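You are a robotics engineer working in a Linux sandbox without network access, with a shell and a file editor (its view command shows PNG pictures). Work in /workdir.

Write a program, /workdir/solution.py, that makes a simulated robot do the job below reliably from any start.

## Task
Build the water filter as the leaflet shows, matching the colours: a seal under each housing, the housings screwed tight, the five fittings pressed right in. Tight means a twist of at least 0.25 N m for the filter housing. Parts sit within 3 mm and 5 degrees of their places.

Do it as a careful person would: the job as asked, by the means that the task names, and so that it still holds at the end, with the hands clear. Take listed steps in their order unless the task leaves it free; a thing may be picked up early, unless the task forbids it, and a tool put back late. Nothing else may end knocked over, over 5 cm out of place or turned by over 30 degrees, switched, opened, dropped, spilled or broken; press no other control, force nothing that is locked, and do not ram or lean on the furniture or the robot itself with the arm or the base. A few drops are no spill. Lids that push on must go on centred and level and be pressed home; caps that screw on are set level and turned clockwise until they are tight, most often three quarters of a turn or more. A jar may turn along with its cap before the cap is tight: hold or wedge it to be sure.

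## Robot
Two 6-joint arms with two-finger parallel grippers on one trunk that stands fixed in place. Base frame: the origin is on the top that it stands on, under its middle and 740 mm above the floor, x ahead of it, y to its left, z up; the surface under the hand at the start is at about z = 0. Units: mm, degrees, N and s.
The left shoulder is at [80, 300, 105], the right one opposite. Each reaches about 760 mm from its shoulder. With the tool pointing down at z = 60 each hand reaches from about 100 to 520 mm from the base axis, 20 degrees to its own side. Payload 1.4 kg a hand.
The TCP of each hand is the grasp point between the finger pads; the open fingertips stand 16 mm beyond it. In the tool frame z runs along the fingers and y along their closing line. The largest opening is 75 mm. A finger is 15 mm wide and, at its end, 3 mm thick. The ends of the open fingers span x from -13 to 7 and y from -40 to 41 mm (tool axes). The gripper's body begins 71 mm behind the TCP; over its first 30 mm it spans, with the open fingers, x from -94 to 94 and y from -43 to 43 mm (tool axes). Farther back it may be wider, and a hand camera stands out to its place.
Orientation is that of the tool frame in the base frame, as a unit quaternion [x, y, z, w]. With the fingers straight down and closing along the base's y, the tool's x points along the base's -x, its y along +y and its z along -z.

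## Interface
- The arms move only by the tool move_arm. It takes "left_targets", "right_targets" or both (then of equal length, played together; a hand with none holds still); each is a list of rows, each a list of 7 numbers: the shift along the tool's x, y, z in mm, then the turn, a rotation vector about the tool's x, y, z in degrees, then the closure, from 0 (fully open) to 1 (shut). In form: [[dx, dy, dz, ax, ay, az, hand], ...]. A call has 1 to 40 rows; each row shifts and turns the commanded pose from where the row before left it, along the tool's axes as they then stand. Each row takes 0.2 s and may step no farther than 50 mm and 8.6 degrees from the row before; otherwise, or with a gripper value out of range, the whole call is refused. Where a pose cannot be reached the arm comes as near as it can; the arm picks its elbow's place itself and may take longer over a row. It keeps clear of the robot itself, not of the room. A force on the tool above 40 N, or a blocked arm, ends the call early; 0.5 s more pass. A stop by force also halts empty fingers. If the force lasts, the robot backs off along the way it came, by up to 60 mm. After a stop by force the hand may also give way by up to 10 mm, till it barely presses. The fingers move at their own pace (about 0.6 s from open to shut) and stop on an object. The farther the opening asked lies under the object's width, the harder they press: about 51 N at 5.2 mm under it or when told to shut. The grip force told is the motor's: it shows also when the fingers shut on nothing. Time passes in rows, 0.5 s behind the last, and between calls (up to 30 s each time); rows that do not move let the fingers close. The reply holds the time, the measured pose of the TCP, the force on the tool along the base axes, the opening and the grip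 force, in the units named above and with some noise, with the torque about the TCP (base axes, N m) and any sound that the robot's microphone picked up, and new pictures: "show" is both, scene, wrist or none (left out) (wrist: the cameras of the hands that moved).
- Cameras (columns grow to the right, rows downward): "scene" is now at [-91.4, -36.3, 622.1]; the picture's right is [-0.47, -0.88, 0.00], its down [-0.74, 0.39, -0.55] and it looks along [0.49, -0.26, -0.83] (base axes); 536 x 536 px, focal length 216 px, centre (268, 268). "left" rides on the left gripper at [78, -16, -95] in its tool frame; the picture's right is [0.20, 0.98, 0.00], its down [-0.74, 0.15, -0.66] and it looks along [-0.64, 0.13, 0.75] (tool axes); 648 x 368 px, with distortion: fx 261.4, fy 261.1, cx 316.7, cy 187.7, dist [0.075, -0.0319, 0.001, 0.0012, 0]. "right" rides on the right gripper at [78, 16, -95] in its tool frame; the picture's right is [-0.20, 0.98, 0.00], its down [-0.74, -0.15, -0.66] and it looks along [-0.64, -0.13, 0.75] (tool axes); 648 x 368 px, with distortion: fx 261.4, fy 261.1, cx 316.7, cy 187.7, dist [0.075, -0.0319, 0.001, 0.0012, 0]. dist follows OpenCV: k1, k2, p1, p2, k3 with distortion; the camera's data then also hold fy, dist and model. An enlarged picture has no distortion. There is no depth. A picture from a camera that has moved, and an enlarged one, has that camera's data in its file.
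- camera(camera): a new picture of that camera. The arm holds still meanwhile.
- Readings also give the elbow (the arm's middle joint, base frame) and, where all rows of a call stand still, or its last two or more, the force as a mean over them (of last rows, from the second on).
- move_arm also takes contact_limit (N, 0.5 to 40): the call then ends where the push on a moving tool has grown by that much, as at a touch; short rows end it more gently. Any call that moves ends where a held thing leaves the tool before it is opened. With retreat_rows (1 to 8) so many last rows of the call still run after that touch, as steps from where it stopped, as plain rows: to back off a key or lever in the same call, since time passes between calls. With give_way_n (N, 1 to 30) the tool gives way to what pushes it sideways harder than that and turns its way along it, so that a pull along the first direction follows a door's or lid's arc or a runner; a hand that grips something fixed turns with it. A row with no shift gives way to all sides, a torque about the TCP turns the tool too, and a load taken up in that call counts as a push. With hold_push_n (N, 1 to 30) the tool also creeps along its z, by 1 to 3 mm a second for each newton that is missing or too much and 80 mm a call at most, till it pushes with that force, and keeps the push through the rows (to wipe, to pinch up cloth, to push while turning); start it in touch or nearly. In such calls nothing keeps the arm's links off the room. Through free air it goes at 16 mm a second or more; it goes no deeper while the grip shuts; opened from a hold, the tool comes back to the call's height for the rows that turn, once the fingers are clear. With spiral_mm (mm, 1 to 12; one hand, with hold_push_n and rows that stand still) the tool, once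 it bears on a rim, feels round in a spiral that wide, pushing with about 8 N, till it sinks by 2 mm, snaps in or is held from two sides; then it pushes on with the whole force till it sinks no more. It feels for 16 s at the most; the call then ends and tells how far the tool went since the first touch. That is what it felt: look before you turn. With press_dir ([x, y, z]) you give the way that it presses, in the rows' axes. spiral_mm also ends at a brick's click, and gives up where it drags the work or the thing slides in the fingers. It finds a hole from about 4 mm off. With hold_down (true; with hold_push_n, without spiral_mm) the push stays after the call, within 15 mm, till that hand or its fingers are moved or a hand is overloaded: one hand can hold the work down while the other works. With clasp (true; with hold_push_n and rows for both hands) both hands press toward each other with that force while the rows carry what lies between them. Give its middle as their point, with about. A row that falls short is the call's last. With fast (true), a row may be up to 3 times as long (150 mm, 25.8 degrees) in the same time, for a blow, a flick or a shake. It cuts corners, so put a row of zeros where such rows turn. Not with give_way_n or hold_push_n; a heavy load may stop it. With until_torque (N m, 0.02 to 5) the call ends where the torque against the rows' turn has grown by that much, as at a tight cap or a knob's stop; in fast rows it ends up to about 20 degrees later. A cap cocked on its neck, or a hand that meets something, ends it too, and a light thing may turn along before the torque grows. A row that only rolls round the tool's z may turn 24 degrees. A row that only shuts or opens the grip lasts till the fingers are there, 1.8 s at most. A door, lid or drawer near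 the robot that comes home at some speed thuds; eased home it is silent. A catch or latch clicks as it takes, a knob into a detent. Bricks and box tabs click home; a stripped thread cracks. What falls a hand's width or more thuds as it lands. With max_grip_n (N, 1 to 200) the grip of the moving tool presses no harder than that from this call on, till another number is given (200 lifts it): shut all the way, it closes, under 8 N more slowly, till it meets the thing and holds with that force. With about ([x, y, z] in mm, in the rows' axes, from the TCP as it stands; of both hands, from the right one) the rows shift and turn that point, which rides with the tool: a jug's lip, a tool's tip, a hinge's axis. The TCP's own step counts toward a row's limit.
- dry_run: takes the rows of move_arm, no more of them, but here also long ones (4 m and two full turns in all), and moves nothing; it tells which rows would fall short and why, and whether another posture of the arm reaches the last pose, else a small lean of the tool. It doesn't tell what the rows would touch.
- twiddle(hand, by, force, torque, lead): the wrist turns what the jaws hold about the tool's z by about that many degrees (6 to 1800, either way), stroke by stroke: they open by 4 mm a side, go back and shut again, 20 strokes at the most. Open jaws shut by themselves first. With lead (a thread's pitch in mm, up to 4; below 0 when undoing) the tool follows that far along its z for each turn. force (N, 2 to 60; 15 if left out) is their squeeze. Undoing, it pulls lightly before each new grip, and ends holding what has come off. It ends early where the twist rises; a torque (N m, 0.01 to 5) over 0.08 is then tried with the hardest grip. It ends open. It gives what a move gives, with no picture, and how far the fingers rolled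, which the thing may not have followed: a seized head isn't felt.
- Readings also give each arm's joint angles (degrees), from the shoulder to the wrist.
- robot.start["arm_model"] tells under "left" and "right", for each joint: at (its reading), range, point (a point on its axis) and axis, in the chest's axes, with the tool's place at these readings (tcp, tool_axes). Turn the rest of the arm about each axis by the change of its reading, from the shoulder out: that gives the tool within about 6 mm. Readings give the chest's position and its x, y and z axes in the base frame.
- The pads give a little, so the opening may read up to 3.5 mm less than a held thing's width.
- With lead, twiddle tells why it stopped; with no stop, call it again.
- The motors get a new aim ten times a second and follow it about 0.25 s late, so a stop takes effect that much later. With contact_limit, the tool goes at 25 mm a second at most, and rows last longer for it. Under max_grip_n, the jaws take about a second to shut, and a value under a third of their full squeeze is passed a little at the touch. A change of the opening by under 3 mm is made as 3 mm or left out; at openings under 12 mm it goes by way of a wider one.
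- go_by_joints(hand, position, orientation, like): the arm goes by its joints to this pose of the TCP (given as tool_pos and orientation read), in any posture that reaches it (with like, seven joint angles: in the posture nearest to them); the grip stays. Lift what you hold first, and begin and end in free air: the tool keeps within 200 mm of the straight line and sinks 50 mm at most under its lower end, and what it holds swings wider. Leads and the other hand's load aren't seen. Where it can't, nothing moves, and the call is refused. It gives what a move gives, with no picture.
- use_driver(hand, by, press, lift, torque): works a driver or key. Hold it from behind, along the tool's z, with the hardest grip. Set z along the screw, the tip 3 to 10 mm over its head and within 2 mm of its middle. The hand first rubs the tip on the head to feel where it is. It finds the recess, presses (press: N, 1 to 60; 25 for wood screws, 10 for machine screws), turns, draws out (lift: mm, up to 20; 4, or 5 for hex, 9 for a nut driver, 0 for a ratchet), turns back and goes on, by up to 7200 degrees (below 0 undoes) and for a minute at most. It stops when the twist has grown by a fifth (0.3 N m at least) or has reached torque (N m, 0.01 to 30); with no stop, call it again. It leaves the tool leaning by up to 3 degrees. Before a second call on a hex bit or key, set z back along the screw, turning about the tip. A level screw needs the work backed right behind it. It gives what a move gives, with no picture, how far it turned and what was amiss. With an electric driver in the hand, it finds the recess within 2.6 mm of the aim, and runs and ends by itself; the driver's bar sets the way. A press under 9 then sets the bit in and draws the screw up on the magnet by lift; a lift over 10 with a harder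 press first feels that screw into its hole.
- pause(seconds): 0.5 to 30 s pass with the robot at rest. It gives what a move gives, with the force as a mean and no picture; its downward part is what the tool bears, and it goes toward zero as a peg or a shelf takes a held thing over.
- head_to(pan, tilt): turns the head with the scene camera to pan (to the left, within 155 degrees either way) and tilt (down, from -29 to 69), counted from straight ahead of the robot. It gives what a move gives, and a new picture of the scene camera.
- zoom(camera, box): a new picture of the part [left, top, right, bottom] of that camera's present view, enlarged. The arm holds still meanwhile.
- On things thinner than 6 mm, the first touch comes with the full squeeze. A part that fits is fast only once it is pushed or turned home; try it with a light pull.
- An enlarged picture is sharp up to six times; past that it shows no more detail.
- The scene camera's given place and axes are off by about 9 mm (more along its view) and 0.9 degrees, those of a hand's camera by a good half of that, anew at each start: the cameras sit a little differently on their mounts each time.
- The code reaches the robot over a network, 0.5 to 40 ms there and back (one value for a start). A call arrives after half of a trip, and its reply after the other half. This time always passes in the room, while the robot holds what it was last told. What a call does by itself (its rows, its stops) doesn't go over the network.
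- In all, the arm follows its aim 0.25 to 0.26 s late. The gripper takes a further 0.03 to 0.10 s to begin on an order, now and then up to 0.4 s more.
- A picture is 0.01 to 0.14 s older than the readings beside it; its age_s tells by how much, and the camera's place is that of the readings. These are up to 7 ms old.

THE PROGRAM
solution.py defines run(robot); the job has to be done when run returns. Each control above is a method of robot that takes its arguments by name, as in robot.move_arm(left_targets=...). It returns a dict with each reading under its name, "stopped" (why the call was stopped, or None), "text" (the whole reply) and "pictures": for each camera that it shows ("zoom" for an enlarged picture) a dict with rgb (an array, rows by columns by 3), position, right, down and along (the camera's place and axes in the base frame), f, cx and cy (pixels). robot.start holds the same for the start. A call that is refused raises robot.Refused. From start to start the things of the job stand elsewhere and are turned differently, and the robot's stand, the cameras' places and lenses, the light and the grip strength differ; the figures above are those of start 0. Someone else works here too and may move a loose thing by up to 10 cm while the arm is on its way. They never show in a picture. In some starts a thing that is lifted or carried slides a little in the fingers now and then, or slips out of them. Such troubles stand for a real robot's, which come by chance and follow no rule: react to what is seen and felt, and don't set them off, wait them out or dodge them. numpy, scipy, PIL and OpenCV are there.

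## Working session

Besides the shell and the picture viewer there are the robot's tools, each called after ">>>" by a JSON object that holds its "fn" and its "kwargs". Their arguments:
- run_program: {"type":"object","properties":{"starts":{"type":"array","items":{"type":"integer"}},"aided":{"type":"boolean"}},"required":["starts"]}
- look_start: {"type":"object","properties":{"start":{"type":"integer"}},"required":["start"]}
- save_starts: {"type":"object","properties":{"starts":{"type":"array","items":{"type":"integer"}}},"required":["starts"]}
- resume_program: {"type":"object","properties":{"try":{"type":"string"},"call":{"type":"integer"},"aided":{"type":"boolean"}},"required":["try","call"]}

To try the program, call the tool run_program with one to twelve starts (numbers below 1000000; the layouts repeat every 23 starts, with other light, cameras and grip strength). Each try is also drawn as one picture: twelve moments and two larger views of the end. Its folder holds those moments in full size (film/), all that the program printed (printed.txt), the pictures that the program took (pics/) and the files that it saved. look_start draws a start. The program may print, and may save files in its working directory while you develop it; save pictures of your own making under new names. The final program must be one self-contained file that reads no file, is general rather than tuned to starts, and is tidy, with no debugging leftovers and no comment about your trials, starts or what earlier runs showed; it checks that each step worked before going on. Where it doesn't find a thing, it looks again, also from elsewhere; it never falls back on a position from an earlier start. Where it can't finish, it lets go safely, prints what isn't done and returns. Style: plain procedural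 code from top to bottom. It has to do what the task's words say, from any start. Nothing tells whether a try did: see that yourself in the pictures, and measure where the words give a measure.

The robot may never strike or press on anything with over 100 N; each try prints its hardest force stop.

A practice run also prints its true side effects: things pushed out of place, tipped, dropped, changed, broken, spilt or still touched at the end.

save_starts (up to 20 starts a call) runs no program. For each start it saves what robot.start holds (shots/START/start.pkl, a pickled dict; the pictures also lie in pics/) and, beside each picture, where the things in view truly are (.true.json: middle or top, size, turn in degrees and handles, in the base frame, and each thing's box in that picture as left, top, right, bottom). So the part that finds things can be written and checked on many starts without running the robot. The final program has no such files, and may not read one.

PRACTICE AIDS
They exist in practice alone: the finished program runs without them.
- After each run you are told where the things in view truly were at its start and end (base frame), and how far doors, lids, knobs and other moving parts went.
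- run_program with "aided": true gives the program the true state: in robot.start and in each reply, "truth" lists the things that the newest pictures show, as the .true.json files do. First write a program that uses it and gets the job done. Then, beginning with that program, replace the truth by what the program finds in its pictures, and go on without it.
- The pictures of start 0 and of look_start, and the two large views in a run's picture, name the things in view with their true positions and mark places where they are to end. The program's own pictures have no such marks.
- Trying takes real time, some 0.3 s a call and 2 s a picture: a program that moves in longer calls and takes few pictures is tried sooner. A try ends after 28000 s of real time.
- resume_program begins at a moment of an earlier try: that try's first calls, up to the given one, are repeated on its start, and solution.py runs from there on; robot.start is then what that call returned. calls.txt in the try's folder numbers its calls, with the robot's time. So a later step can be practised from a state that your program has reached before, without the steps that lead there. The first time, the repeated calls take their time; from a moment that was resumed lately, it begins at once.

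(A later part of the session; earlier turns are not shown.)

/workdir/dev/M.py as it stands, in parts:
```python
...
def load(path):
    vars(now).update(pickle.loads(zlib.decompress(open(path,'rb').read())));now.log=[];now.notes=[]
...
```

```bash
cd /workdir && for s in 74 76 80; do echo "=== $s"; grep -v '^  turn' runs/054_start$s/trace.txt | grep -B16 -A7 'not in its socket\|blocked' | cut -c1-170 | head -60; done
```

```text
=== 74
  off 877 base 0.49 [-0.9 -0.   2.2] [-1.2 -0.3 10.4] [-0.2 -0.3] [-5.7  4.2 23.6]
  push 878 16 False [ 2.8  1.9 -8.4] [-4.1  3.7 25. ]
  push 879 20 False [ 2.2  2.1 -8. ] [-3.3  2.9 29.5]
  push 880 25 False [ 1.8  1.9 -7.7] [-4.2  2.6 32.1]
  push 881 29 False [ 0.9  1.4 -7.2] [-5.   1.1 36.3]
  measured 885 0.14 base 0.77 [   0.     0.1   12.9    0.1    0.  -139.4] True
  measured 887 0.15 base 0.86 [  -0.     0.     0.3   -0.1    0.  -154.9] True
  measured 889 0.13 base 0.81 [   0.     0.    -0.3    0.     0.1 -151.2] True
  measured 891 0.14 base 0.87 [   0.    -0.     4.7    0.1    0.1 -156.1] True
== 891 mounted knob cpu 174 t 1865
PRESS 891 1.4 right [-0.  0. -1.] [ 0.  0. 35.]
  measured 900 0.18 base 0.65 [   0.     0.     0.7    0.1   -0.  -147.9] True
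  measured 902 0.19 base 0.90 [  -0.     0.     0.5   -0.     0.1 -158.1] True
  measured 904 0.14 base 0.90 [   0.    -0.    -0.7    0.     0.  -153.4] True
  measured 906 0.16 base 0.91 [  -0.    -0.     0.9   -0.    -0.1 -150. ] True
  seen 907 knob 0.94 0.98 [ 105.1 -225.7   15.9] [-139.1   51.9  -51.5] [ 0.8 -0.6 -0. ] 1.0
Setback: the knob is not in its socket
   at 907 ['complete', 'press', 'unseat']
PLAN 908 knob 30.4 left [ 105.1 -225.7   14.9] relay odd [-0.8 -0.6  0.2] [25.5 16.2  6.6] [  0   0 -40]
  drift 909 [-0.2  1.2 -1.5  1.1  0.2  0.1]
  seen 914 knob 0.98 0.98 [ 104.6 -226.8   16.3] [-0.5 -1.1  1.4] [ 0.8 -0.6 -0. ] 1.3
  at 916 [ 1.   0.1 -0.6] [ 0.7 -0.5  1. ]
  grip 917 29.7 30.171656 [1.3 0.5 1. ] [0.9 1.4 1.4]
STOP 918 
=== 76
  held 677 0.44 [ 0.1 -0.  -0.2] 0.6 32.6
  off 677 base 0.88 [-1.2  0.3  0.9] [ 0.1 -1.5 23.6] [ 0.4 -0.2] [ 0.4 -0.2  0.9]
  held 680 0.45 [ 0.3 -0.1 -0.2] 0.1 32.6
  off 680 base 0.79 [-2.2 -0.  -2.2] [0.7 0.1 9.1] [-0.8 -0.1] [ 0.3  1.5 10.6]
  measured 684 0.28 base 0.83 [  0.1  -0.1   9.6   0.   -0.  -75. ] True
  measured 686 0.22 base 0.82 [  -0.    -0.1    4.7   -0.1   -0.1 -162.7] True
  measured 688 0.38 base 0.83 [ -0.    0.   -1.9   0.3  -0.5 171.9] True
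  measured 690 0.26 base 0.69 [  0.1  -0.    7.6  -0.3  -0.  171.9] True
== 690 mounted elbow cpu 108 t 1388
PRESS 690 1.4 right [-0.  0. -1.] [ 0.   7.6 37. ]
  measured 699 0.15 base 0.58 [   0.     0.     0.6    0.1   -0.1 -133.4] True
  measured 701 0.18 base 0.68 [   0.     0.     5.2   -0.    -0.  -174.2] True
  measured 703 0.26 base 0.66 [  -0.    -0.     6.1   -0.1    0.  -167.1] True
  measured 705 0.24 base 0.85 [ -0.   -0.    4.4   0.   -0.  116.4] True
  seen 706 elbow 0.57 0.91 [302.1  24.8   2.9] [ 65.6  39.9 -60.9] [-0.6  0.8 -0. ] -6.0
  seen 708 elbow 0.79 0.91 [265.8 -12.2  45.3] [ 29.3   2.9 -18.4] [ 0.8  0.3 -0.4] 0.1
Setback: the elbow is not in its socket
   at 708 ['complete', 'press', 'unseat']
PLAN 709 elbow 42.9 left [265.8 -12.2  45.3] relay odd [ 0.8 -0.4  0.4] [-22.9  18.8   5.7] [  0   0 -40]
  drift 710 [-1.6 -0.2 -0.7  0.3  1.4  0.2]
  seen 715 elbow 0.88 0.95 [263.6 -12.4  47.2] [-2.2 -0.3  1.9] [ 0.9  0.3 -0.4] 1.9
  at 717 [ 0.2 -1.4  0.1] [-0.4  0.7  2. ]
  grip 718 37.0 36.540344 [ 2.  -1.9 -1.6] [-1.4  1.6  3.3]
  held 720 0.66 [-0.6 -1.5 -0.7] 1.9 37.0
=== 80
  mark 32 right 1 0.91 [ 1.7  1.8 -0.6 -1.3  0.2 -0.2]
  mark 34 right 1 0.70 [-1.7 -0.9 -0.3 -0.4  0.4  0.1]
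  mark 36 right 1 0.93 [ 0.1  0.1 -0.2 -0.3  0.3  0.2]
calibrated right 36 12 [np.float64(26.00770118033192)]
  mark 39 left 0 0.81 [-4.6 11.4  3.4  1.   2.1  2.6]
  mark 41 left 0 0.81 [-11.5   3.7  10.    0.5   1.1  -0.3]
  mark 43 left 0 0.81 [ 1.2 -1.5 -1.3  0.7  0.6 -0.1]
  mark 45 left 0 0.79 [0.2 0.1 0.1 0.2 0.1 0.3]
  mark 47 left 0 0.81 [-0.5 -1.8 -0.5 -0.2  0.   0.3]
  mark 49 left 0 0.84 [ 0.2 -0.2 -1.8  0.1  0.5 -0. ]
  mark 51 left 0 0.79 [ 0.7  0.3 -0.3  0.8  0.5 -0.3]
  mark 53 left 0 0.79 [-0.4  0.7 -1.   0.3  0.6 -0.2]
  mark 55 left 1 0.83 [ 2.   4.8 -0.  -0.6  0.   0.2]
  mark 57 left 1 0.90 [-0.1  2.1  1.3 -0.2  0.5  0.2]
  mark 59 left 1 0.72 [12.   0.3 -0.4 -0.5  0.5 -0.1]
STOP 60  [-6.   4.8 -0.1] [ -43.8   71.   -67.3   42.   -63.  -100. ] [ 0.4  2.5 -0.9  0.5 -1.1 -1.4]
Setback: the left arm was stopped in row 40 (left hand): the arm was blocked (upper arm on something outside)
   at 60 ['travel', 'drive', 'send']
  mark 63 left 1 0.82 [-2.3  1.7 -6.9  0.2  0.6  0. ]
calibrated left 63 12 [np.float64(98.10868076799822)]
rack [ 1.7  1.3  0.4  0.1 -0.   0.3]
== 63 prepared cpu 32 t 161
PLAN 64 seal -0.0 right [ 420.5 -182.    18.1]   [-0.  0. -1.] [  0. -26.  18.] [  0   0 -28]
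  seen 69 seal 0.83 0.99 [ 417.6 -180.3   19.2] [-3.   1.7  1.1] [0. 0. 1.] 1.3
```

```bash
cd /workdir && grep -v '^  turn' runs/054_start74/trace.txt | grep -B22 '  push 878' | cut -c1-170; grep -v '^  turn' runs/054_start76/trace.txt | grep -B14 'held 677' | cut -c1-170;  python dev/zoomfit.py 170 054_start74:873,877,885 054_start76:677,680,684
```

```text
== 845 held knob cpu 167 t 1778
  held 847 0.21 [0.9 0.1 1.1] 0.0 29.0
  off 847 base 0.59 [ 0.4  0.3 -0. ] [-0.9 -0.2 29.7] [-0.2 -0.3] [-0.4  2.1 -0.2]
  held 849 0.23 [0.9 0.4 1.2] 0.3 29.0
  off 849 base 0.55 [-0.1  0.4  0.2] [-0.5 -0.1 21.9] [0.6 0.2] [-0.4  1.2  0.8]
  held 855 0.20 [ 0.4 -0.1  0.8] 0.1 29.0
  off 855 base 0.51 [-1.6  0.2 -3.8] [ 0.6  1.3 17.3] [-0.4 -0.1] [-5.6  3.4 22.2]
  MISS 856 next [ 0.  -0.7  0. ] [0.2 0.4 0. ]
  held 858 0.22 [0.6 0.4 1. ] 0.1 29.0
  off 858 base 0.57 [-0.7 -0.1  0.2] [-0.1 -1.5 21.6] [-0.4  0.1] [-0.6  1.3 -1.5]
  held 861 0.22 [0.3 0.6 1.5] 0.1 29.0
  off 861 base 0.54 [-1.4  0.6 -3.7] [ 1.8 -1.4 17.1] [-0.8  0.2] [-5.1  3.9 20.7]
  MISS 862 next [-0.7 -0.3  0. ] [0.9 0.2 0. ]
  held 864 0.25 [1.1 0.8 1.1] 0.2 29.0
  off 864 base 0.57 [-0.7 -0.3  0.1] [-1.4  1.4 21.3] [-0.2 -0.2] [ 0.7  0.  -1.4]
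  held 870 0.23 [ 0.4 -0.1  1. ] 0.1 28.8
  off 870 base 0.47 [-1.2 -0.9 -3.6] [-1.7  0.6 16.7] [-0.6  0.5] [-5.   5.6 22.8]
  MISS 871 next [ 0.3 -0.7  0. ] [0.5 0.5 0. ]
  held 873 0.22 [0.7 0.9 1.1] 0.1 29.0
  off 873 base 0.55 [-0.8 -0.2 -0. ] [-0.9 -2.6 19.1] [ 0. -0.] [-1.6  0.1 -1.4]
  held 877 0.25 [0.3 0.4 0.9] 0.3 29.0
  off 877 base 0.49 [-0.9 -0.   2.2] [-1.2 -0.3 10.4] [-0.2 -0.3] [-5.7  4.2 23.6]
  push 878 16 False [ 2.8  1.9 -8.4] [-4.1  3.7 25. ]
  push 658 16 False [-0.2 -0.8 -2.1] [-0.6  0.7 20.3]
  push 659 20 True [-1.4 -0.2  1.6] [-1.4  0.6 21.4]
  measured 663 0.81 base 0.50 [   0.1    0.     0.3    1.3   -0.5 -115.1] True
== 663 mounted gauge cpu 98 t 1331
== 663 done gauge cpu 98 t 1331
PLAN 664 elbow 11.3 right [ 480.2 -281.2    8.9]   [ 0.9  0.  -0.5] [-26.8   7.6  28. ] [  0   0 -28]
  seen 668 elbow 0.59 0.99 [ 486.  -277.4    2.5] [ 5.8  3.9 -6.4] [-0.9 -0.4  0. ] -6.4
  at 670 [-1.3 -0.4 -0. ] [-2.6 -0.9 -0.7]
  grip 671 32.6 33 [-2.5 -0.5  0.2] [-1.7 -0.6  0. ]
  held 673 0.29 [ 0.5 -0.4  0. ] 0.4 32.6
SEAT 673 elbow 10.1 255
== 673 held elbow cpu 103 t 1353
  held 675 0.36 [ 0.2  0.  -0.6] 0.6 32.6
  off 675 base 0.85 [-1.2 -0.   0.7] [ 1.2 -0.9 27.4] [ 0.8 -1.1] [-0.3  0.4  2.2]
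  held 677 0.44 [ 0.1 -0.  -0.2] 0.6 32.6
```

View /tmp/a.png

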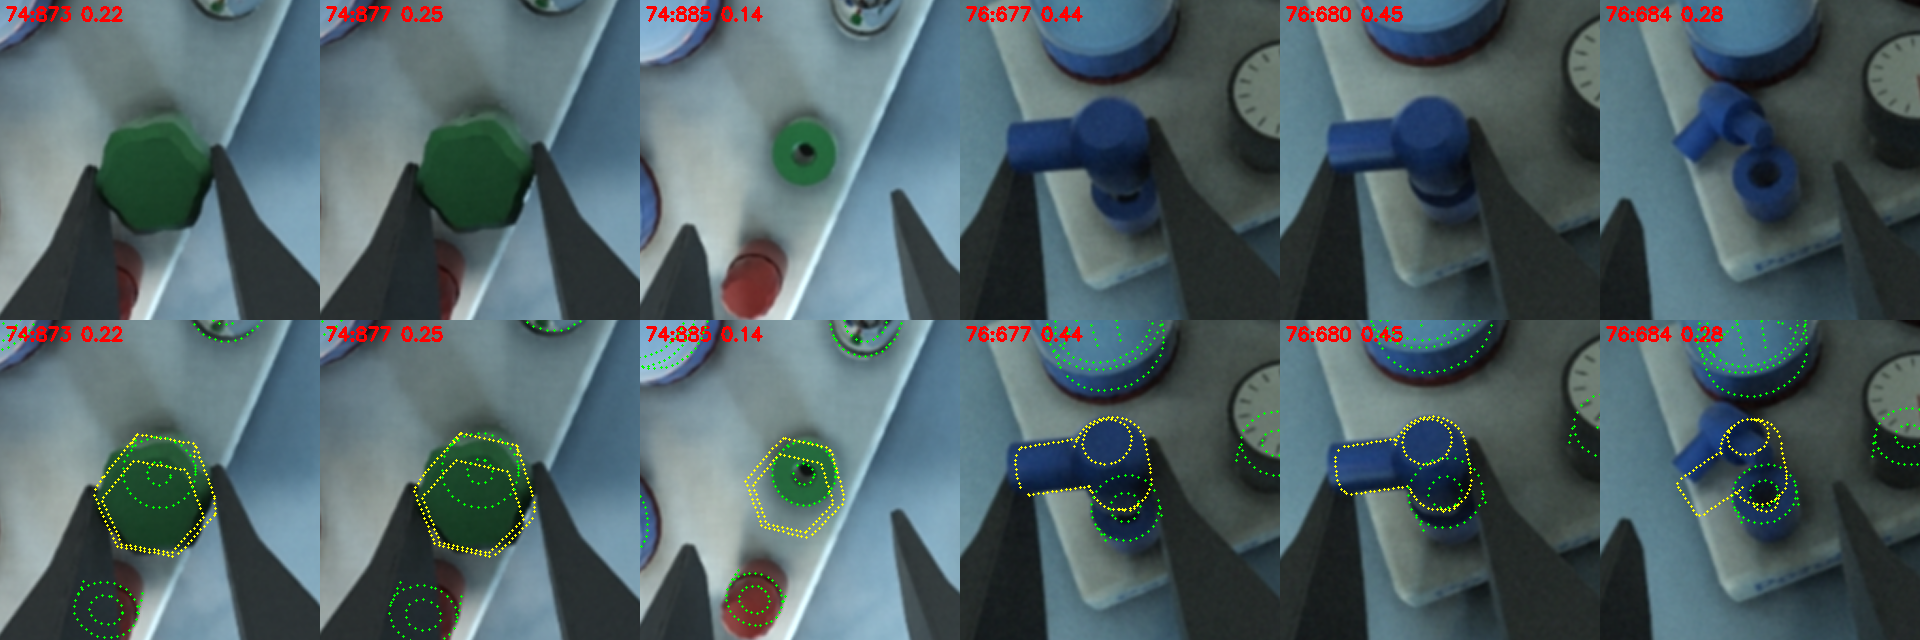

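```bash
cd /workdir && cat src/d_body.py src/e_paths.py src/h_calibrate.py; python - <<'E'
import pickle
log,notes=pickle.load(open('/workdir/runs/054_start80/log.pkl','rb'))
print(log[59][2]['text'])
E
grep -l "upper arm\|forearm" runs/0[45]*/printed.txt
```

```text
# ---------------------------------------------------------------- the robot's body and what it must keep off

# The finger along the tool's z: where its sloping edge lies and how thick it is.
FINGER_Z = np.array([-62, -50, -40, -20, 0, 16.])
FINGER_BACK = np.array([-94, -92, -62, -38, -20, -7.5])
FINGER_THICK = np.array([27, 27, 22, 14, 8, 3.])


def finger_balls():
    balls = []
    for z in (14.5, 10, 4, -3, -11, -20, -31, -43, -53):
        r, back = np.interp(z, FINGER_Z, FINGER_THICK) / 2, np.interp(z, FINGER_Z, FINGER_BACK)
        count = int(np.ceil((7 - back - 2 * r) / max(1.7 * r, 6))) + 1
        balls += [(x, r, z, r) for x in np.linspace(back + r, 7 - r, count)]
    return np.array(balls)


FINGER = finger_balls()
BETWEEN = FINGER[(FINGER[:, 2] < -15) & (FINGER[:, 0] < -20)][::2] * [1, 0, 1, 1]  # where the fingers must not catch anything else
PALM = np.array([(x, y, -73, 13) for x in (-83, -57, -30, -4) for y in (-32, 0, 32)]
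                + [(-44, 0, z, 32) for z in (-105, -135, -166)]
                + [(-75, 0, -92, 19), (10, 5, -103, 8), (35, 9, -101, 8), (58, 13, -99, 8), (83, 17, -99, 18)])
ARM = ([(1, (0, 0, 0), 45)] + [(1, (0, 0, z), 39) for z in (55, 105, 155, 205)] + [(1, (0, 0, 264), 52), (2, (35, 0, 45), 52)]
       + [(2, (x, 0, 60), 35) for x in (95, 145, 195)] + [(2, (245, 0, 60), 44), (3, (35, 0, 45), 36), (3, (74, 0, 60), 42)])
FIXTURES = [can(30, 0, 450, turn(1, -17 * DEG)), can(56, 0, 14), can(42, 0, 50)] + [
    solid for y in (-300, 300) for solid in (box((24, y - 100, 0), (96, y + 100, 8)), can(44, 0, 70, shift(60, y, 0)))]
# The hand and the fixtures as the robot reckons them when it keeps them apart by itself: balls, and rods with their radii.
GUARD = np.array([(x, side * y, z, r) for side in (1, -1) for x, y, z, r in (
    (-4, 40, 10, 13), (-2, 46, -41, 19), (-78, 49, -62, 23), (-72, 10, -87, 31), (-6, 56, -66, 15))]
    + [(-44, 0, -110, 35), (-42, 0, -172, 35), (85, 19, -110, 20)])
RODS = [(can(0, 0, 450, turn(1, -17 * DEG)), 42), (can(0, 0, 0), 65)] + [
    rod for y in (-300, 300) for rod in ((box((60, y - 73, 26), (60, y + 73, 26)), 41), (can(0, 0, 113, shift(60, y, 0)), 48))]


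def hand_balls(hand, opening):
    """Balls (x, y, z, radius) that fill the hand, in the tool's frame; the fingers come first."""
    finger = FINGER + [0, opening / 2, 0, 0]
    return np.r_[finger, finger * [1, -1, 1, 1], PALM * [1, SIDE[hand], 1, 1]]


def body_balls(hand, q, balls):
    """Centres and radii of the given balls on the tool and of the arm's balls, for a stack of postures."""
    F = frames(hand, q)
    arm = np.stack([F[link][..., :3, :] @ (*centre, 1) for link, centre, _ in ARM], -2)
    tool = balls[:, :3] @ np.swapaxes(F[6][..., :3, :3], -1, -2) + F[6][..., None, :3, 3]
    return np.concatenate([tool, arm], -2), np.r_[balls[:, 3], [r for _, _, r in ARM]]


def hand_faces(opening):
    """The hand as its own camera sees it, a little oversize, in the tool's frame."""
    faces = [block((-94, -50, -84), (11, 50, -61), 'black')[0]]
    for side in (1, -1):
        rings = np.array([[(9, -.8, z), (9, t + 2.5, z), (x - 2, t + 2.5, z), (x - 2, -.8, z), (9, -.8, z)]
                          for z, x, t in zip(FINGER_Z + [0, 0, 0, 0, 0, 3], FINGER_BACK, FINGER_THICK)])
        rings = np.r_[rings, 0 * rings[:1] + rings[-1].mean(0)] + [0, opening / 2, 0]
        faces.append(quads(rings * [1, side, 1], 'black')[0][:, ::side])
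    return np.concatenate(faces)


def distance(solid, points):
    T, half = solid
    local = (points - T[:3, 3]) @ T[:3, :3]
    if len(half) == 1:
        return size(local) - half[0]
    if len(half) == 2:
        local = np.stack([size(local[..., :2]), local[..., 2]], -1)
    over = abs(local) - half
    return size(np.maximum(over, 0)) + np.minimum(over.max(-1), 0)


def solids_of(kind, T):
    return [(T @ S, half) for S, half in SHAPES[kind]['solids']]


def cover(p, centres, radii, mask):
    """Marks in mask where balls lie in the picture."""
    ring = np.array([(np.cos(a), np.sin(a)) for a in np.arange(12) * np.pi / 6])
    for centre, r in zip(apply(inv(p['pose']), centres), radii):
        if centre[2] > r + 20:
            across = unit(np.cross(centre, (0, 1, 0)))
            rim = centre + 1.04 * r * ring @ np.array([across, np.cross(unit(centre), across)])
            cv2.fillConvexPoly(mask, np.clip(pixel(p, rim), -9000, 9000).astype(np.int32), 1)


def cover_solids(p, solids, margin, mask):
    a = np.arange(16) * np.pi / 8
    for T, half in solids:
        h = half + margin
        foot = h[0] * np.c_[np.cos(a), np.sin(a)] if len(h) == 2 else h[:2] * [(1, 1), (1, -1), (-1, 1), (-1, -1)]
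        corners = apply(inv(p['pose']) @ T, [(x, y, z) for x, y in foot for z in (-h[-1], h[-1])])
        if corners[:, 2].min() > 20:
            cv2.fillConvexPoly(mask, cv2.convexHull(np.clip(pixel(p, corners), -9000, 9000).astype(np.int32)), 1)


# ---------------------------------------------------------------- keeping clear

CELL = 4.
CELLS = np.stack(np.meshgrid(np.arange(-100, 800, CELL), np.arange(-900, 800, CELL), 0, indexing='ij'), -1)[:, :, 0]
SWEEP = np.array([400, 400, 350, 250, 200, 130])  # how far the hand goes for each radian of a joint
ROOMY = 26
# Ever less choosy ways: the clearance, how fast it is gained from the ends, the length of a leg and how far the legs stray.
WAYS = [((25, 25, 115), (.12, .12, .35), 9000, .3), ((20, 20, 80), (.08, .08, .25), 300, .4), ((18, 18, 50), (.06, .06, .15), 200, .5),
        ((8, 10, 20), (.02, .02, .05), 100, .6), ((8, 10, 20), (.02, .02, .05), 50, 1), ((3, 4, 10), (0, 0, .01), 50, .6)]


def other_hand(hand):
    return 'left' if hand == 'right' else 'right'


def obstacles(hand, but=()):
    """The solids that this arm must keep off: the fixtures, the things on the table and the other, parked arm."""
    other = other_hand(hand)
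    centres, radii = body_balls(other, PARK, np.r_[hand_balls(other, 75)[-len(PALM):], [(-15, 0, -25, 55)]])
    return (FIXTURES + solids_of('base', now.base) + [(shift(*c), np.array([r])) for c, r in zip(centres, radii)]
            + [solid for thing in now.things if thing.pose is not None and not any(thing is it for it in but)
               for solid in solids_of(thing.kind, thing.pose)])


def gaps(centres, radii, solids):
    """The gap from each ball to the room and the solids; gaps over ROOMY are not told apart."""
    points, r = centres.reshape(-1, 3), np.resize(radii, centres.shape[:-1]).ravel()
    x, y, z = points.T.copy()
    gap = np.minimum(y - now.wall - np.clip((150 - x) / 10, 0, 25), ROOMY + r)
    for top, lean, field in now.fields:
        i = np.clip((x - lean * z - CELLS[0, 0, 0]) / CELL + .5, 0, field.shape[0] - 1).astype(int)
        j = np.clip((y - CELLS[0, 0, 1]) / CELL + .5, 0, field.shape[1] - 1).astype(int)
        gap = np.minimum(gap, np.sqrt(field[i, j] ** 2 + np.maximum(z - top, 0) ** 2))
    gap -= r
    low, high = (points - r[:, None]).min(0) - ROOMY, (points + r[:, None]).max(0) + ROOMY
    for T, half in solids:
        extent = abs(T[:3, :3]) @ half[[0, -2 % len(half), -1]]
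        if (T[:3, 3] + extent > low).all() and (T[:3, 3] - extent < high).all():
            near = np.nonzero(abs(z - T[2, 3]) - r < extent[2] + ROOMY)[0]
            for k, along in enumerate((x, y)):
                near = near[abs(along[near] - T[k, 3]) - r[near] < extent[k] + ROOMY]
            gap[near] = np.minimum(gap[near], distance((T, half), points[near]) - r[near])
    return gap.reshape(centres.shape[:-1])


def leeway(hand, q):
    """How far postures are from those that the robot refuses because it would meet itself."""
    centres, radii = body_balls(hand, q - now.arms[hand].model[:6], GUARD * [1, SIDE[hand], 1, 1])
    own, upper = slice(len(GUARD)), slice(len(GUARD), len(GUARD) + 5)
    apart = size(centres[..., own, None, :] - centres[..., None, upper, :]) - radii[own, None] - radii[upper]
    gap = np.min([distance(rod, centres) - radius for rod, radius in RODS], 0) - radii
    return np.minimum(apart.min((-1, -2)), np.delete(gap, upper, -1).min(-1))


def clearance(hand, q, balls, solids):
    """Three columns, for each posture: the gap at the fingertips, the gap elsewhere and the height above the table."""
    centres, radii = body_balls(hand, q, balls)
    keep = np.r_[:len(balls), len(balls) + 2:len(radii)]
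    gap, tips = gaps(centres[:, keep], radii[keep], solids), np.r_[balls[:, 2] > -25, np.zeros(len(ARM) - 2, bool)]
    return np.c_[gap[:, tips].min(1), np.minimum(gap[:, ~tips].min(1), 1.5 * leeway(hand, q) - 2), (centres[..., 2] - radii)[:, keep].min(1)]


def between(a, b, step):
    return a + (b - a) * np.linspace(0, 1, 2 + int(size((b - a) * SWEEP) / step))[1:, None]


def way_out(hand, q, balls, solids):
    """Short steps that lead from the posture q back and up, out of a narrow place."""
    path, gap = [q], clearance(hand, q[None], balls, solids)[0, :2].min()
    while gap < ROOMY - 1 and len(path) < 9:
        here = forward(hand, path[-1])
        poses = raised(here, RNG.uniform(0, 9, 80)) @ twist(RNG.normal([0, 0, -5, 0, 0, 0], [4, 3, 5, .015, .04, .015], (80, 6)))
        steps, room = inverse(hand, poses)
        found = clearance(hand, steps, balls, solids).min(1)
        gain = found + (poses[:, :3, 3] - here[:3, 3]) @ (UP - here[:3, 2]) / 8 + np.minimum(room, 8 * DEG) / DEG
        gain[(room < DEG) | (found < gap - 1)] = -np.inf
        if np.isinf(gain.max()):
            break
        path.append(steps[gain.argmax()])
        gap = found[gain.argmax()]
    return path


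def route(hand, start, goal, balls, solids):
    """Postures that lead from start to goal, high and well clear except near the two ends; None if there is no way."""
    leaving, arriving = way_out(hand, start, balls, solids), way_out(hand, goal, balls, solids)
    ends = start, goal = np.array([leaving[-1], arriving[-1]])
    at_ends = clearance(hand, ends, balls, solids)
    for wanted, slope, stride, scatter in WAYS:
        def free(q):
            away = size((q[:, None] - ends) * SWEEP)[..., None]
            need = np.minimum(wanted, (at_ends - 2 + away * slope).min(1))
            reachable = inverse(hand, forward(hand, q))
            return ((clearance(hand, q, balls, solids) >= need).all(1) & (size(reachable[0] - q) < .01)
                    & (reachable[1] > np.minimum(3 * DEG, away.min((1, 2)) / 2000)))

        share, lift, stray = RNG.random((3, int(900 * scatter), 1))
        nodes = start + np.clip(2.2 * share - .6, 0, 1) * (goal - start)
        nodes += lift * ((PARK - nodes) * [0, 1, 1, 1, .6, 0] + RNG.normal(0, scatter, nodes.shape) * stray)
        nodes = np.r_[ends, nodes[free(nodes)][:300]]
        lengths, checked = size((nodes[:, None] - nodes) * SWEEP), set()
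        lengths += lengths ** 2 / stride + 25
        doubt = np.maximum(150 - clearance(hand, nodes, balls, solids)[:, 2], 0) / 2
        for _ in range(100):
            cost, before = dijkstra(lengths + doubt, indices=1, return_predecessors=True)
            if np.isinf(cost[0]):
                break
            chain = [0]
            while chain[-1] != 1:
                chain.append(before[chain[-1]])
            for a, b in zip(chain, chain[1:]):
                if (a, b) not in checked and not free(between(nodes[a], nodes[b], 14)).all():
                    lengths[a, b] = lengths[b, a] = np.inf
                    doubt[[a, b]] += 80
                    break
                checked.add((a, b))
            else:
                return np.array(leaving[1:] + list(nodes[chain[1:-1]]) + arriving[::-1])
    return None


def viewpoints(hand, spot, near, far, steep, gap):
    """Postures from which the hand's camera sees a spot from above, between two distances, with a gap all round."""
    count = 6000
    around, tilt = RNG.uniform(0, 2 * np.pi, count), np.arccos(RNG.uniform(np.cos(steep), 1, count))
    camera = (shift(*spot) @ turn(2, around) @ turn(1, np.pi - tilt) @ shift(0, 0, -RNG.uniform(near, far, count))
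              @ turn(2, RNG.uniform(0, 2 * np.pi, count)) @ turn(0, RNG.uniform(-.25, -.08, count)))
    q, room = inverse(hand, camera @ inv(now.arms[hand].eye))
    q = q[room > 8 * DEG][:400]
    if len(q):
        balls = carried(hand) + [0, 0, 0, max(gap - 20, 0)]
        q = q[clearance(hand, q, balls, obstacles(hand)).min(1) > min(gap, 20)]
    if len(q):
        rays = (forward(hand, q) @ now.arms[hand].eye)[:, None, :3, 3] - spot
        sights = spot + unit(rays) * np.arange(45, near, 15)[:, None]
        solids = [solid for solid in obstacles(hand) if distance(solid, np.array(spot)) > 0]
        q = q[gaps(sights, np.full(sights.shape[1], 8.), solids).min(1) > 0]
    return q


# ---------------------------------------------------------------- finding out where the hands truly are

def sight_base(p, unsure):
    """The base's pose in a hand picture, in the camera's frame, with its score and information."""
    m, view = WHOLE_BASE, inv(p['pose'])
    spread = np.array([3, 3, 3, .6, .6, .6]) * unsure
    T, score, info = track(m, view @ now.base, p, [8, 5, 3, 2, 1.2], belief(now.base, m['centre'], spread))
    if score < .5:
        guesses = [S for _, S in detect('base', p, apply(now.base, m['anchor']), 130, m['rests'], play=(8, 8))[:1]]
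        for S in guesses + [now.base @ turn(2, a) @ shift(13, 0, 0) @ turn(2, -a) for a in np.arange(7) * 2 * np.pi / 7]:
            again = track(m, view @ S, p, [9, 5, 3, 2, 1.2], belief(S, m['centre'], spread * [9, 9, 1, 1, 1, 9]))
            if again[1] > score + .05:
                T, score, info = again
    now.notes.append(('fit', len(now.log), 'base', T, score))  #dbg
    return T, score, info


def sight_rack(p, T):
    """The same for the rack, which is thought to stand at the pose T."""
    m = SHAPES['rack']
    fits = [track(m, inv(p['pose']) @ S, p, [12, 8, 5, 3, 2, 1], belief(S, m['centre'], (15, 15, 6, 1, 1, 4)))
            for S in T @ shift(*np.mgrid[-8:9:16, -8:9:16, -6:1:6].reshape(3, -1))]
    now.notes.append(('fit', len(now.log), 'rack', *max(fits, key=lambda fit: fit[1])[:2]))  #dbg
    return max(fits, key=lambda fit: fit[1])


def fit_arms(sightings, marks):
    """Fits the models of both arms, and the poses of the landmarks, to all sightings of these; gives the poses."""
    spread = np.r_[MODEL_SPREAD, MODEL_SPREAD, [12, 12, .5, .001, .001, 1.2 * DEG] * len(marks)]

    def placed(v):
        return marks @ twist(v[..., 48:].reshape(v.shape[:-1] + (-1, 6)))

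    def misses(x):
        v, out = x * spread, [x]
        for k, hand in enumerate(SIDE):
            if sightings[hand]:
                mark, read, way, seen, weight = (np.array(column) for column in zip(*sightings[hand]))
                model = MODEL + v[..., None, 24 * k:24 * k + 24]
                camera = forward(hand, read + misreading(hand, read, way, model)) @ now.arms[hand].told_eye @ twist(model[..., 18:])
                miss = untwist(inv(camera @ seen) @ placed(v)[..., mark, :, :])
                out.append((weight @ miss[..., None]).reshape(x.shape[:-1] + (-1,)))
        return np.concatenate(out, -1)

    fit = least_squares(misses, 0 * spread, lambda x: (misses(x + 1e-4 * np.eye(len(x))) - misses(x)).T / 1e-4,
                        loss='soft_l1', f_scale=2, max_nfev=25)
    v = fit.x * spread
    for k, (hand, arm) in enumerate(now.arms.items()):
        arm.model = MODEL + v[24 * k:24 * k + 24]
        arm.eye = arm.told_eye @ twist(arm.model[18:])
        arm.q = arm.read + misreading(hand, arm.read, arm.went, arm.model)
        arm.tool = forward(hand, arm.q)
    now.notes.append(('arms', fit.cost, v, fit.fun[len(v):], {hand: list(it) for hand, it in sightings.items()}, marks))  #dbg
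    return [levelled(T) for T in placed(v)]


def tour(hand, spot, ranges):
    """Postures that differ as much as can be and show a spot, from the first of the ranges (distance, gap) that has enough."""
    choice = np.zeros((0, 6))
    for far, gap in ranges:
        if len(choice) < 40:
            choice = np.r_[choice, viewpoints(hand, spot, far - 110, far, 50 * DEG, gap)]
    visited = [np.median(choice, 0) if len(choice) else PARK]
    for k in range(min(12, len(choice))):
        apart = np.min([size((choice - q) * [3, 1.5, 1.5, 1, 1, .7]) for q in visited], 0)
        visited.append(choice[(apart - .25 * size(choice - now.arms[hand].q)).argmax() if k else apart.argmin()])
        yield visited[-1]


def calibrate():
    """Looks at the base and the rack from many postures of each arm; what the scene camera placed follows the base's correction."""
    racks, sightings = things_of('rack'), {hand: [] for hand in SIDE}
    marks = found = np.array([now.base] + [levelled(rack.pose) for rack in racks])
    tours = [(8, ((270, 60), (380, 60), (270, 45), (380, 45), (520, 60), (270, 30))), (12, ((270, 60), (270, 40)))]
    for hand, arm in now.arms.items():
        seen = sightings[hand]
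        for mark, (enough, ranges) in enumerate(tours[:len(marks)]):
            for q in tour(hand, apply(found[mark], (0, 0, 35)), ranges):
                if len(seen) < enough and len(seen) >= 4 * mark and attempt(travel, hand, q):
                    p = look(hand)
                    T, score, info = sight_rack(p, found[mark]) if mark else sight_base(p, 6 if len(seen) < 3 else 2)
                    print('  mark', len(now.log), hand, mark, f'{score:.2f}', untwist(inv(found[mark]) @ p['pose'] @ T) * [1, 1, 1, 57, 57, 57])  #dbg
                    if score > .5 + .1 * mark:
                        doubt = 2 * np.linalg.inv(info + 1e-6 * np.eye(6)) + np.diag([.5] * 3 + [.1 * DEG] * 3) ** 2
                        seen.append((mark, arm.read, arm.went, T, np.linalg.cholesky(np.linalg.inv(doubt)).T))
                        found = fit_arms(sightings, marks)
                        now.base = found[0]
        arm.usable = len(seen) >= 4
        print('calibrated', hand, len(now.log), len(seen), [n[1] for n in now.notes if n[0] == 'arms'][-1:])  #dbg
    correction = now.base @ inv(marks[0])
    now.scene['pose'] = correction @ now.scene['pose']
    for thing in now.things:
        thing.pose = correction @ thing.pose
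    map_room(now.scene)
    if any(sighting[0] for seen in sightings.values() for sighting in seen):
        print('rack', untwist(inv(racks[0].pose) @ found[1]) * [1, 1, 1, 57, 57, 57])  #dbg
        racks[0].pose = found[1]
time_s: 157.8
left_tool_pos: [373.3, -238.1, 178.6]
left_orientation: [-0.18, 0.794, -0.471, -0.34]
left_ft_force: [-6.0, 4.8, -0.1]
left_wrist_torque: [-0.14, -0.01, 0.01]
left_opening: 74.9
left_grip_force: 0.0
left_joint angles: [44.2, 69.1, 0.0, 22.6, 42.0, 28.0, 98.5]
left_elbow: [250.9, 114.0, 198.9]
right_tool_pos: [298.6, -296.4, 517.1]
right_orientation: [-0.025, 0.703, -0.001, 0.711]
right_ft_force: [-0.2, 0.5, 0.4]
right_wrist_torque: [0.02, 0.0, -0.02]
right_opening: 74.9
right_grip_force: 0.0
right_joint angles: [-0.5, -30.5, 0.0, 70.6, 49.3, 87.5, -2.1]
right_elbow: [-53.9, -298.9, 333.0]
left joints allow a turn about the tool's z of: [0.0, -20.0]
the left upper arm leant on something, up to 25 N
chest position: [-0.0, -0.0, 104.9]
chest axes: [[1.0, 0.0, 0.0001], [0.0, 1.0, 0.0001], [-0.0001, -0.0001, 1.0]]
head pan, tilt: [-15.1, 55.9]
stops so far: 1
stopped in row 40 (left hand): the arm was blocked (upper arm on something outside); the commanded pose is now the measured one
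runs/043_start34/printed.txt
runs/054_start80/printed.txt
```

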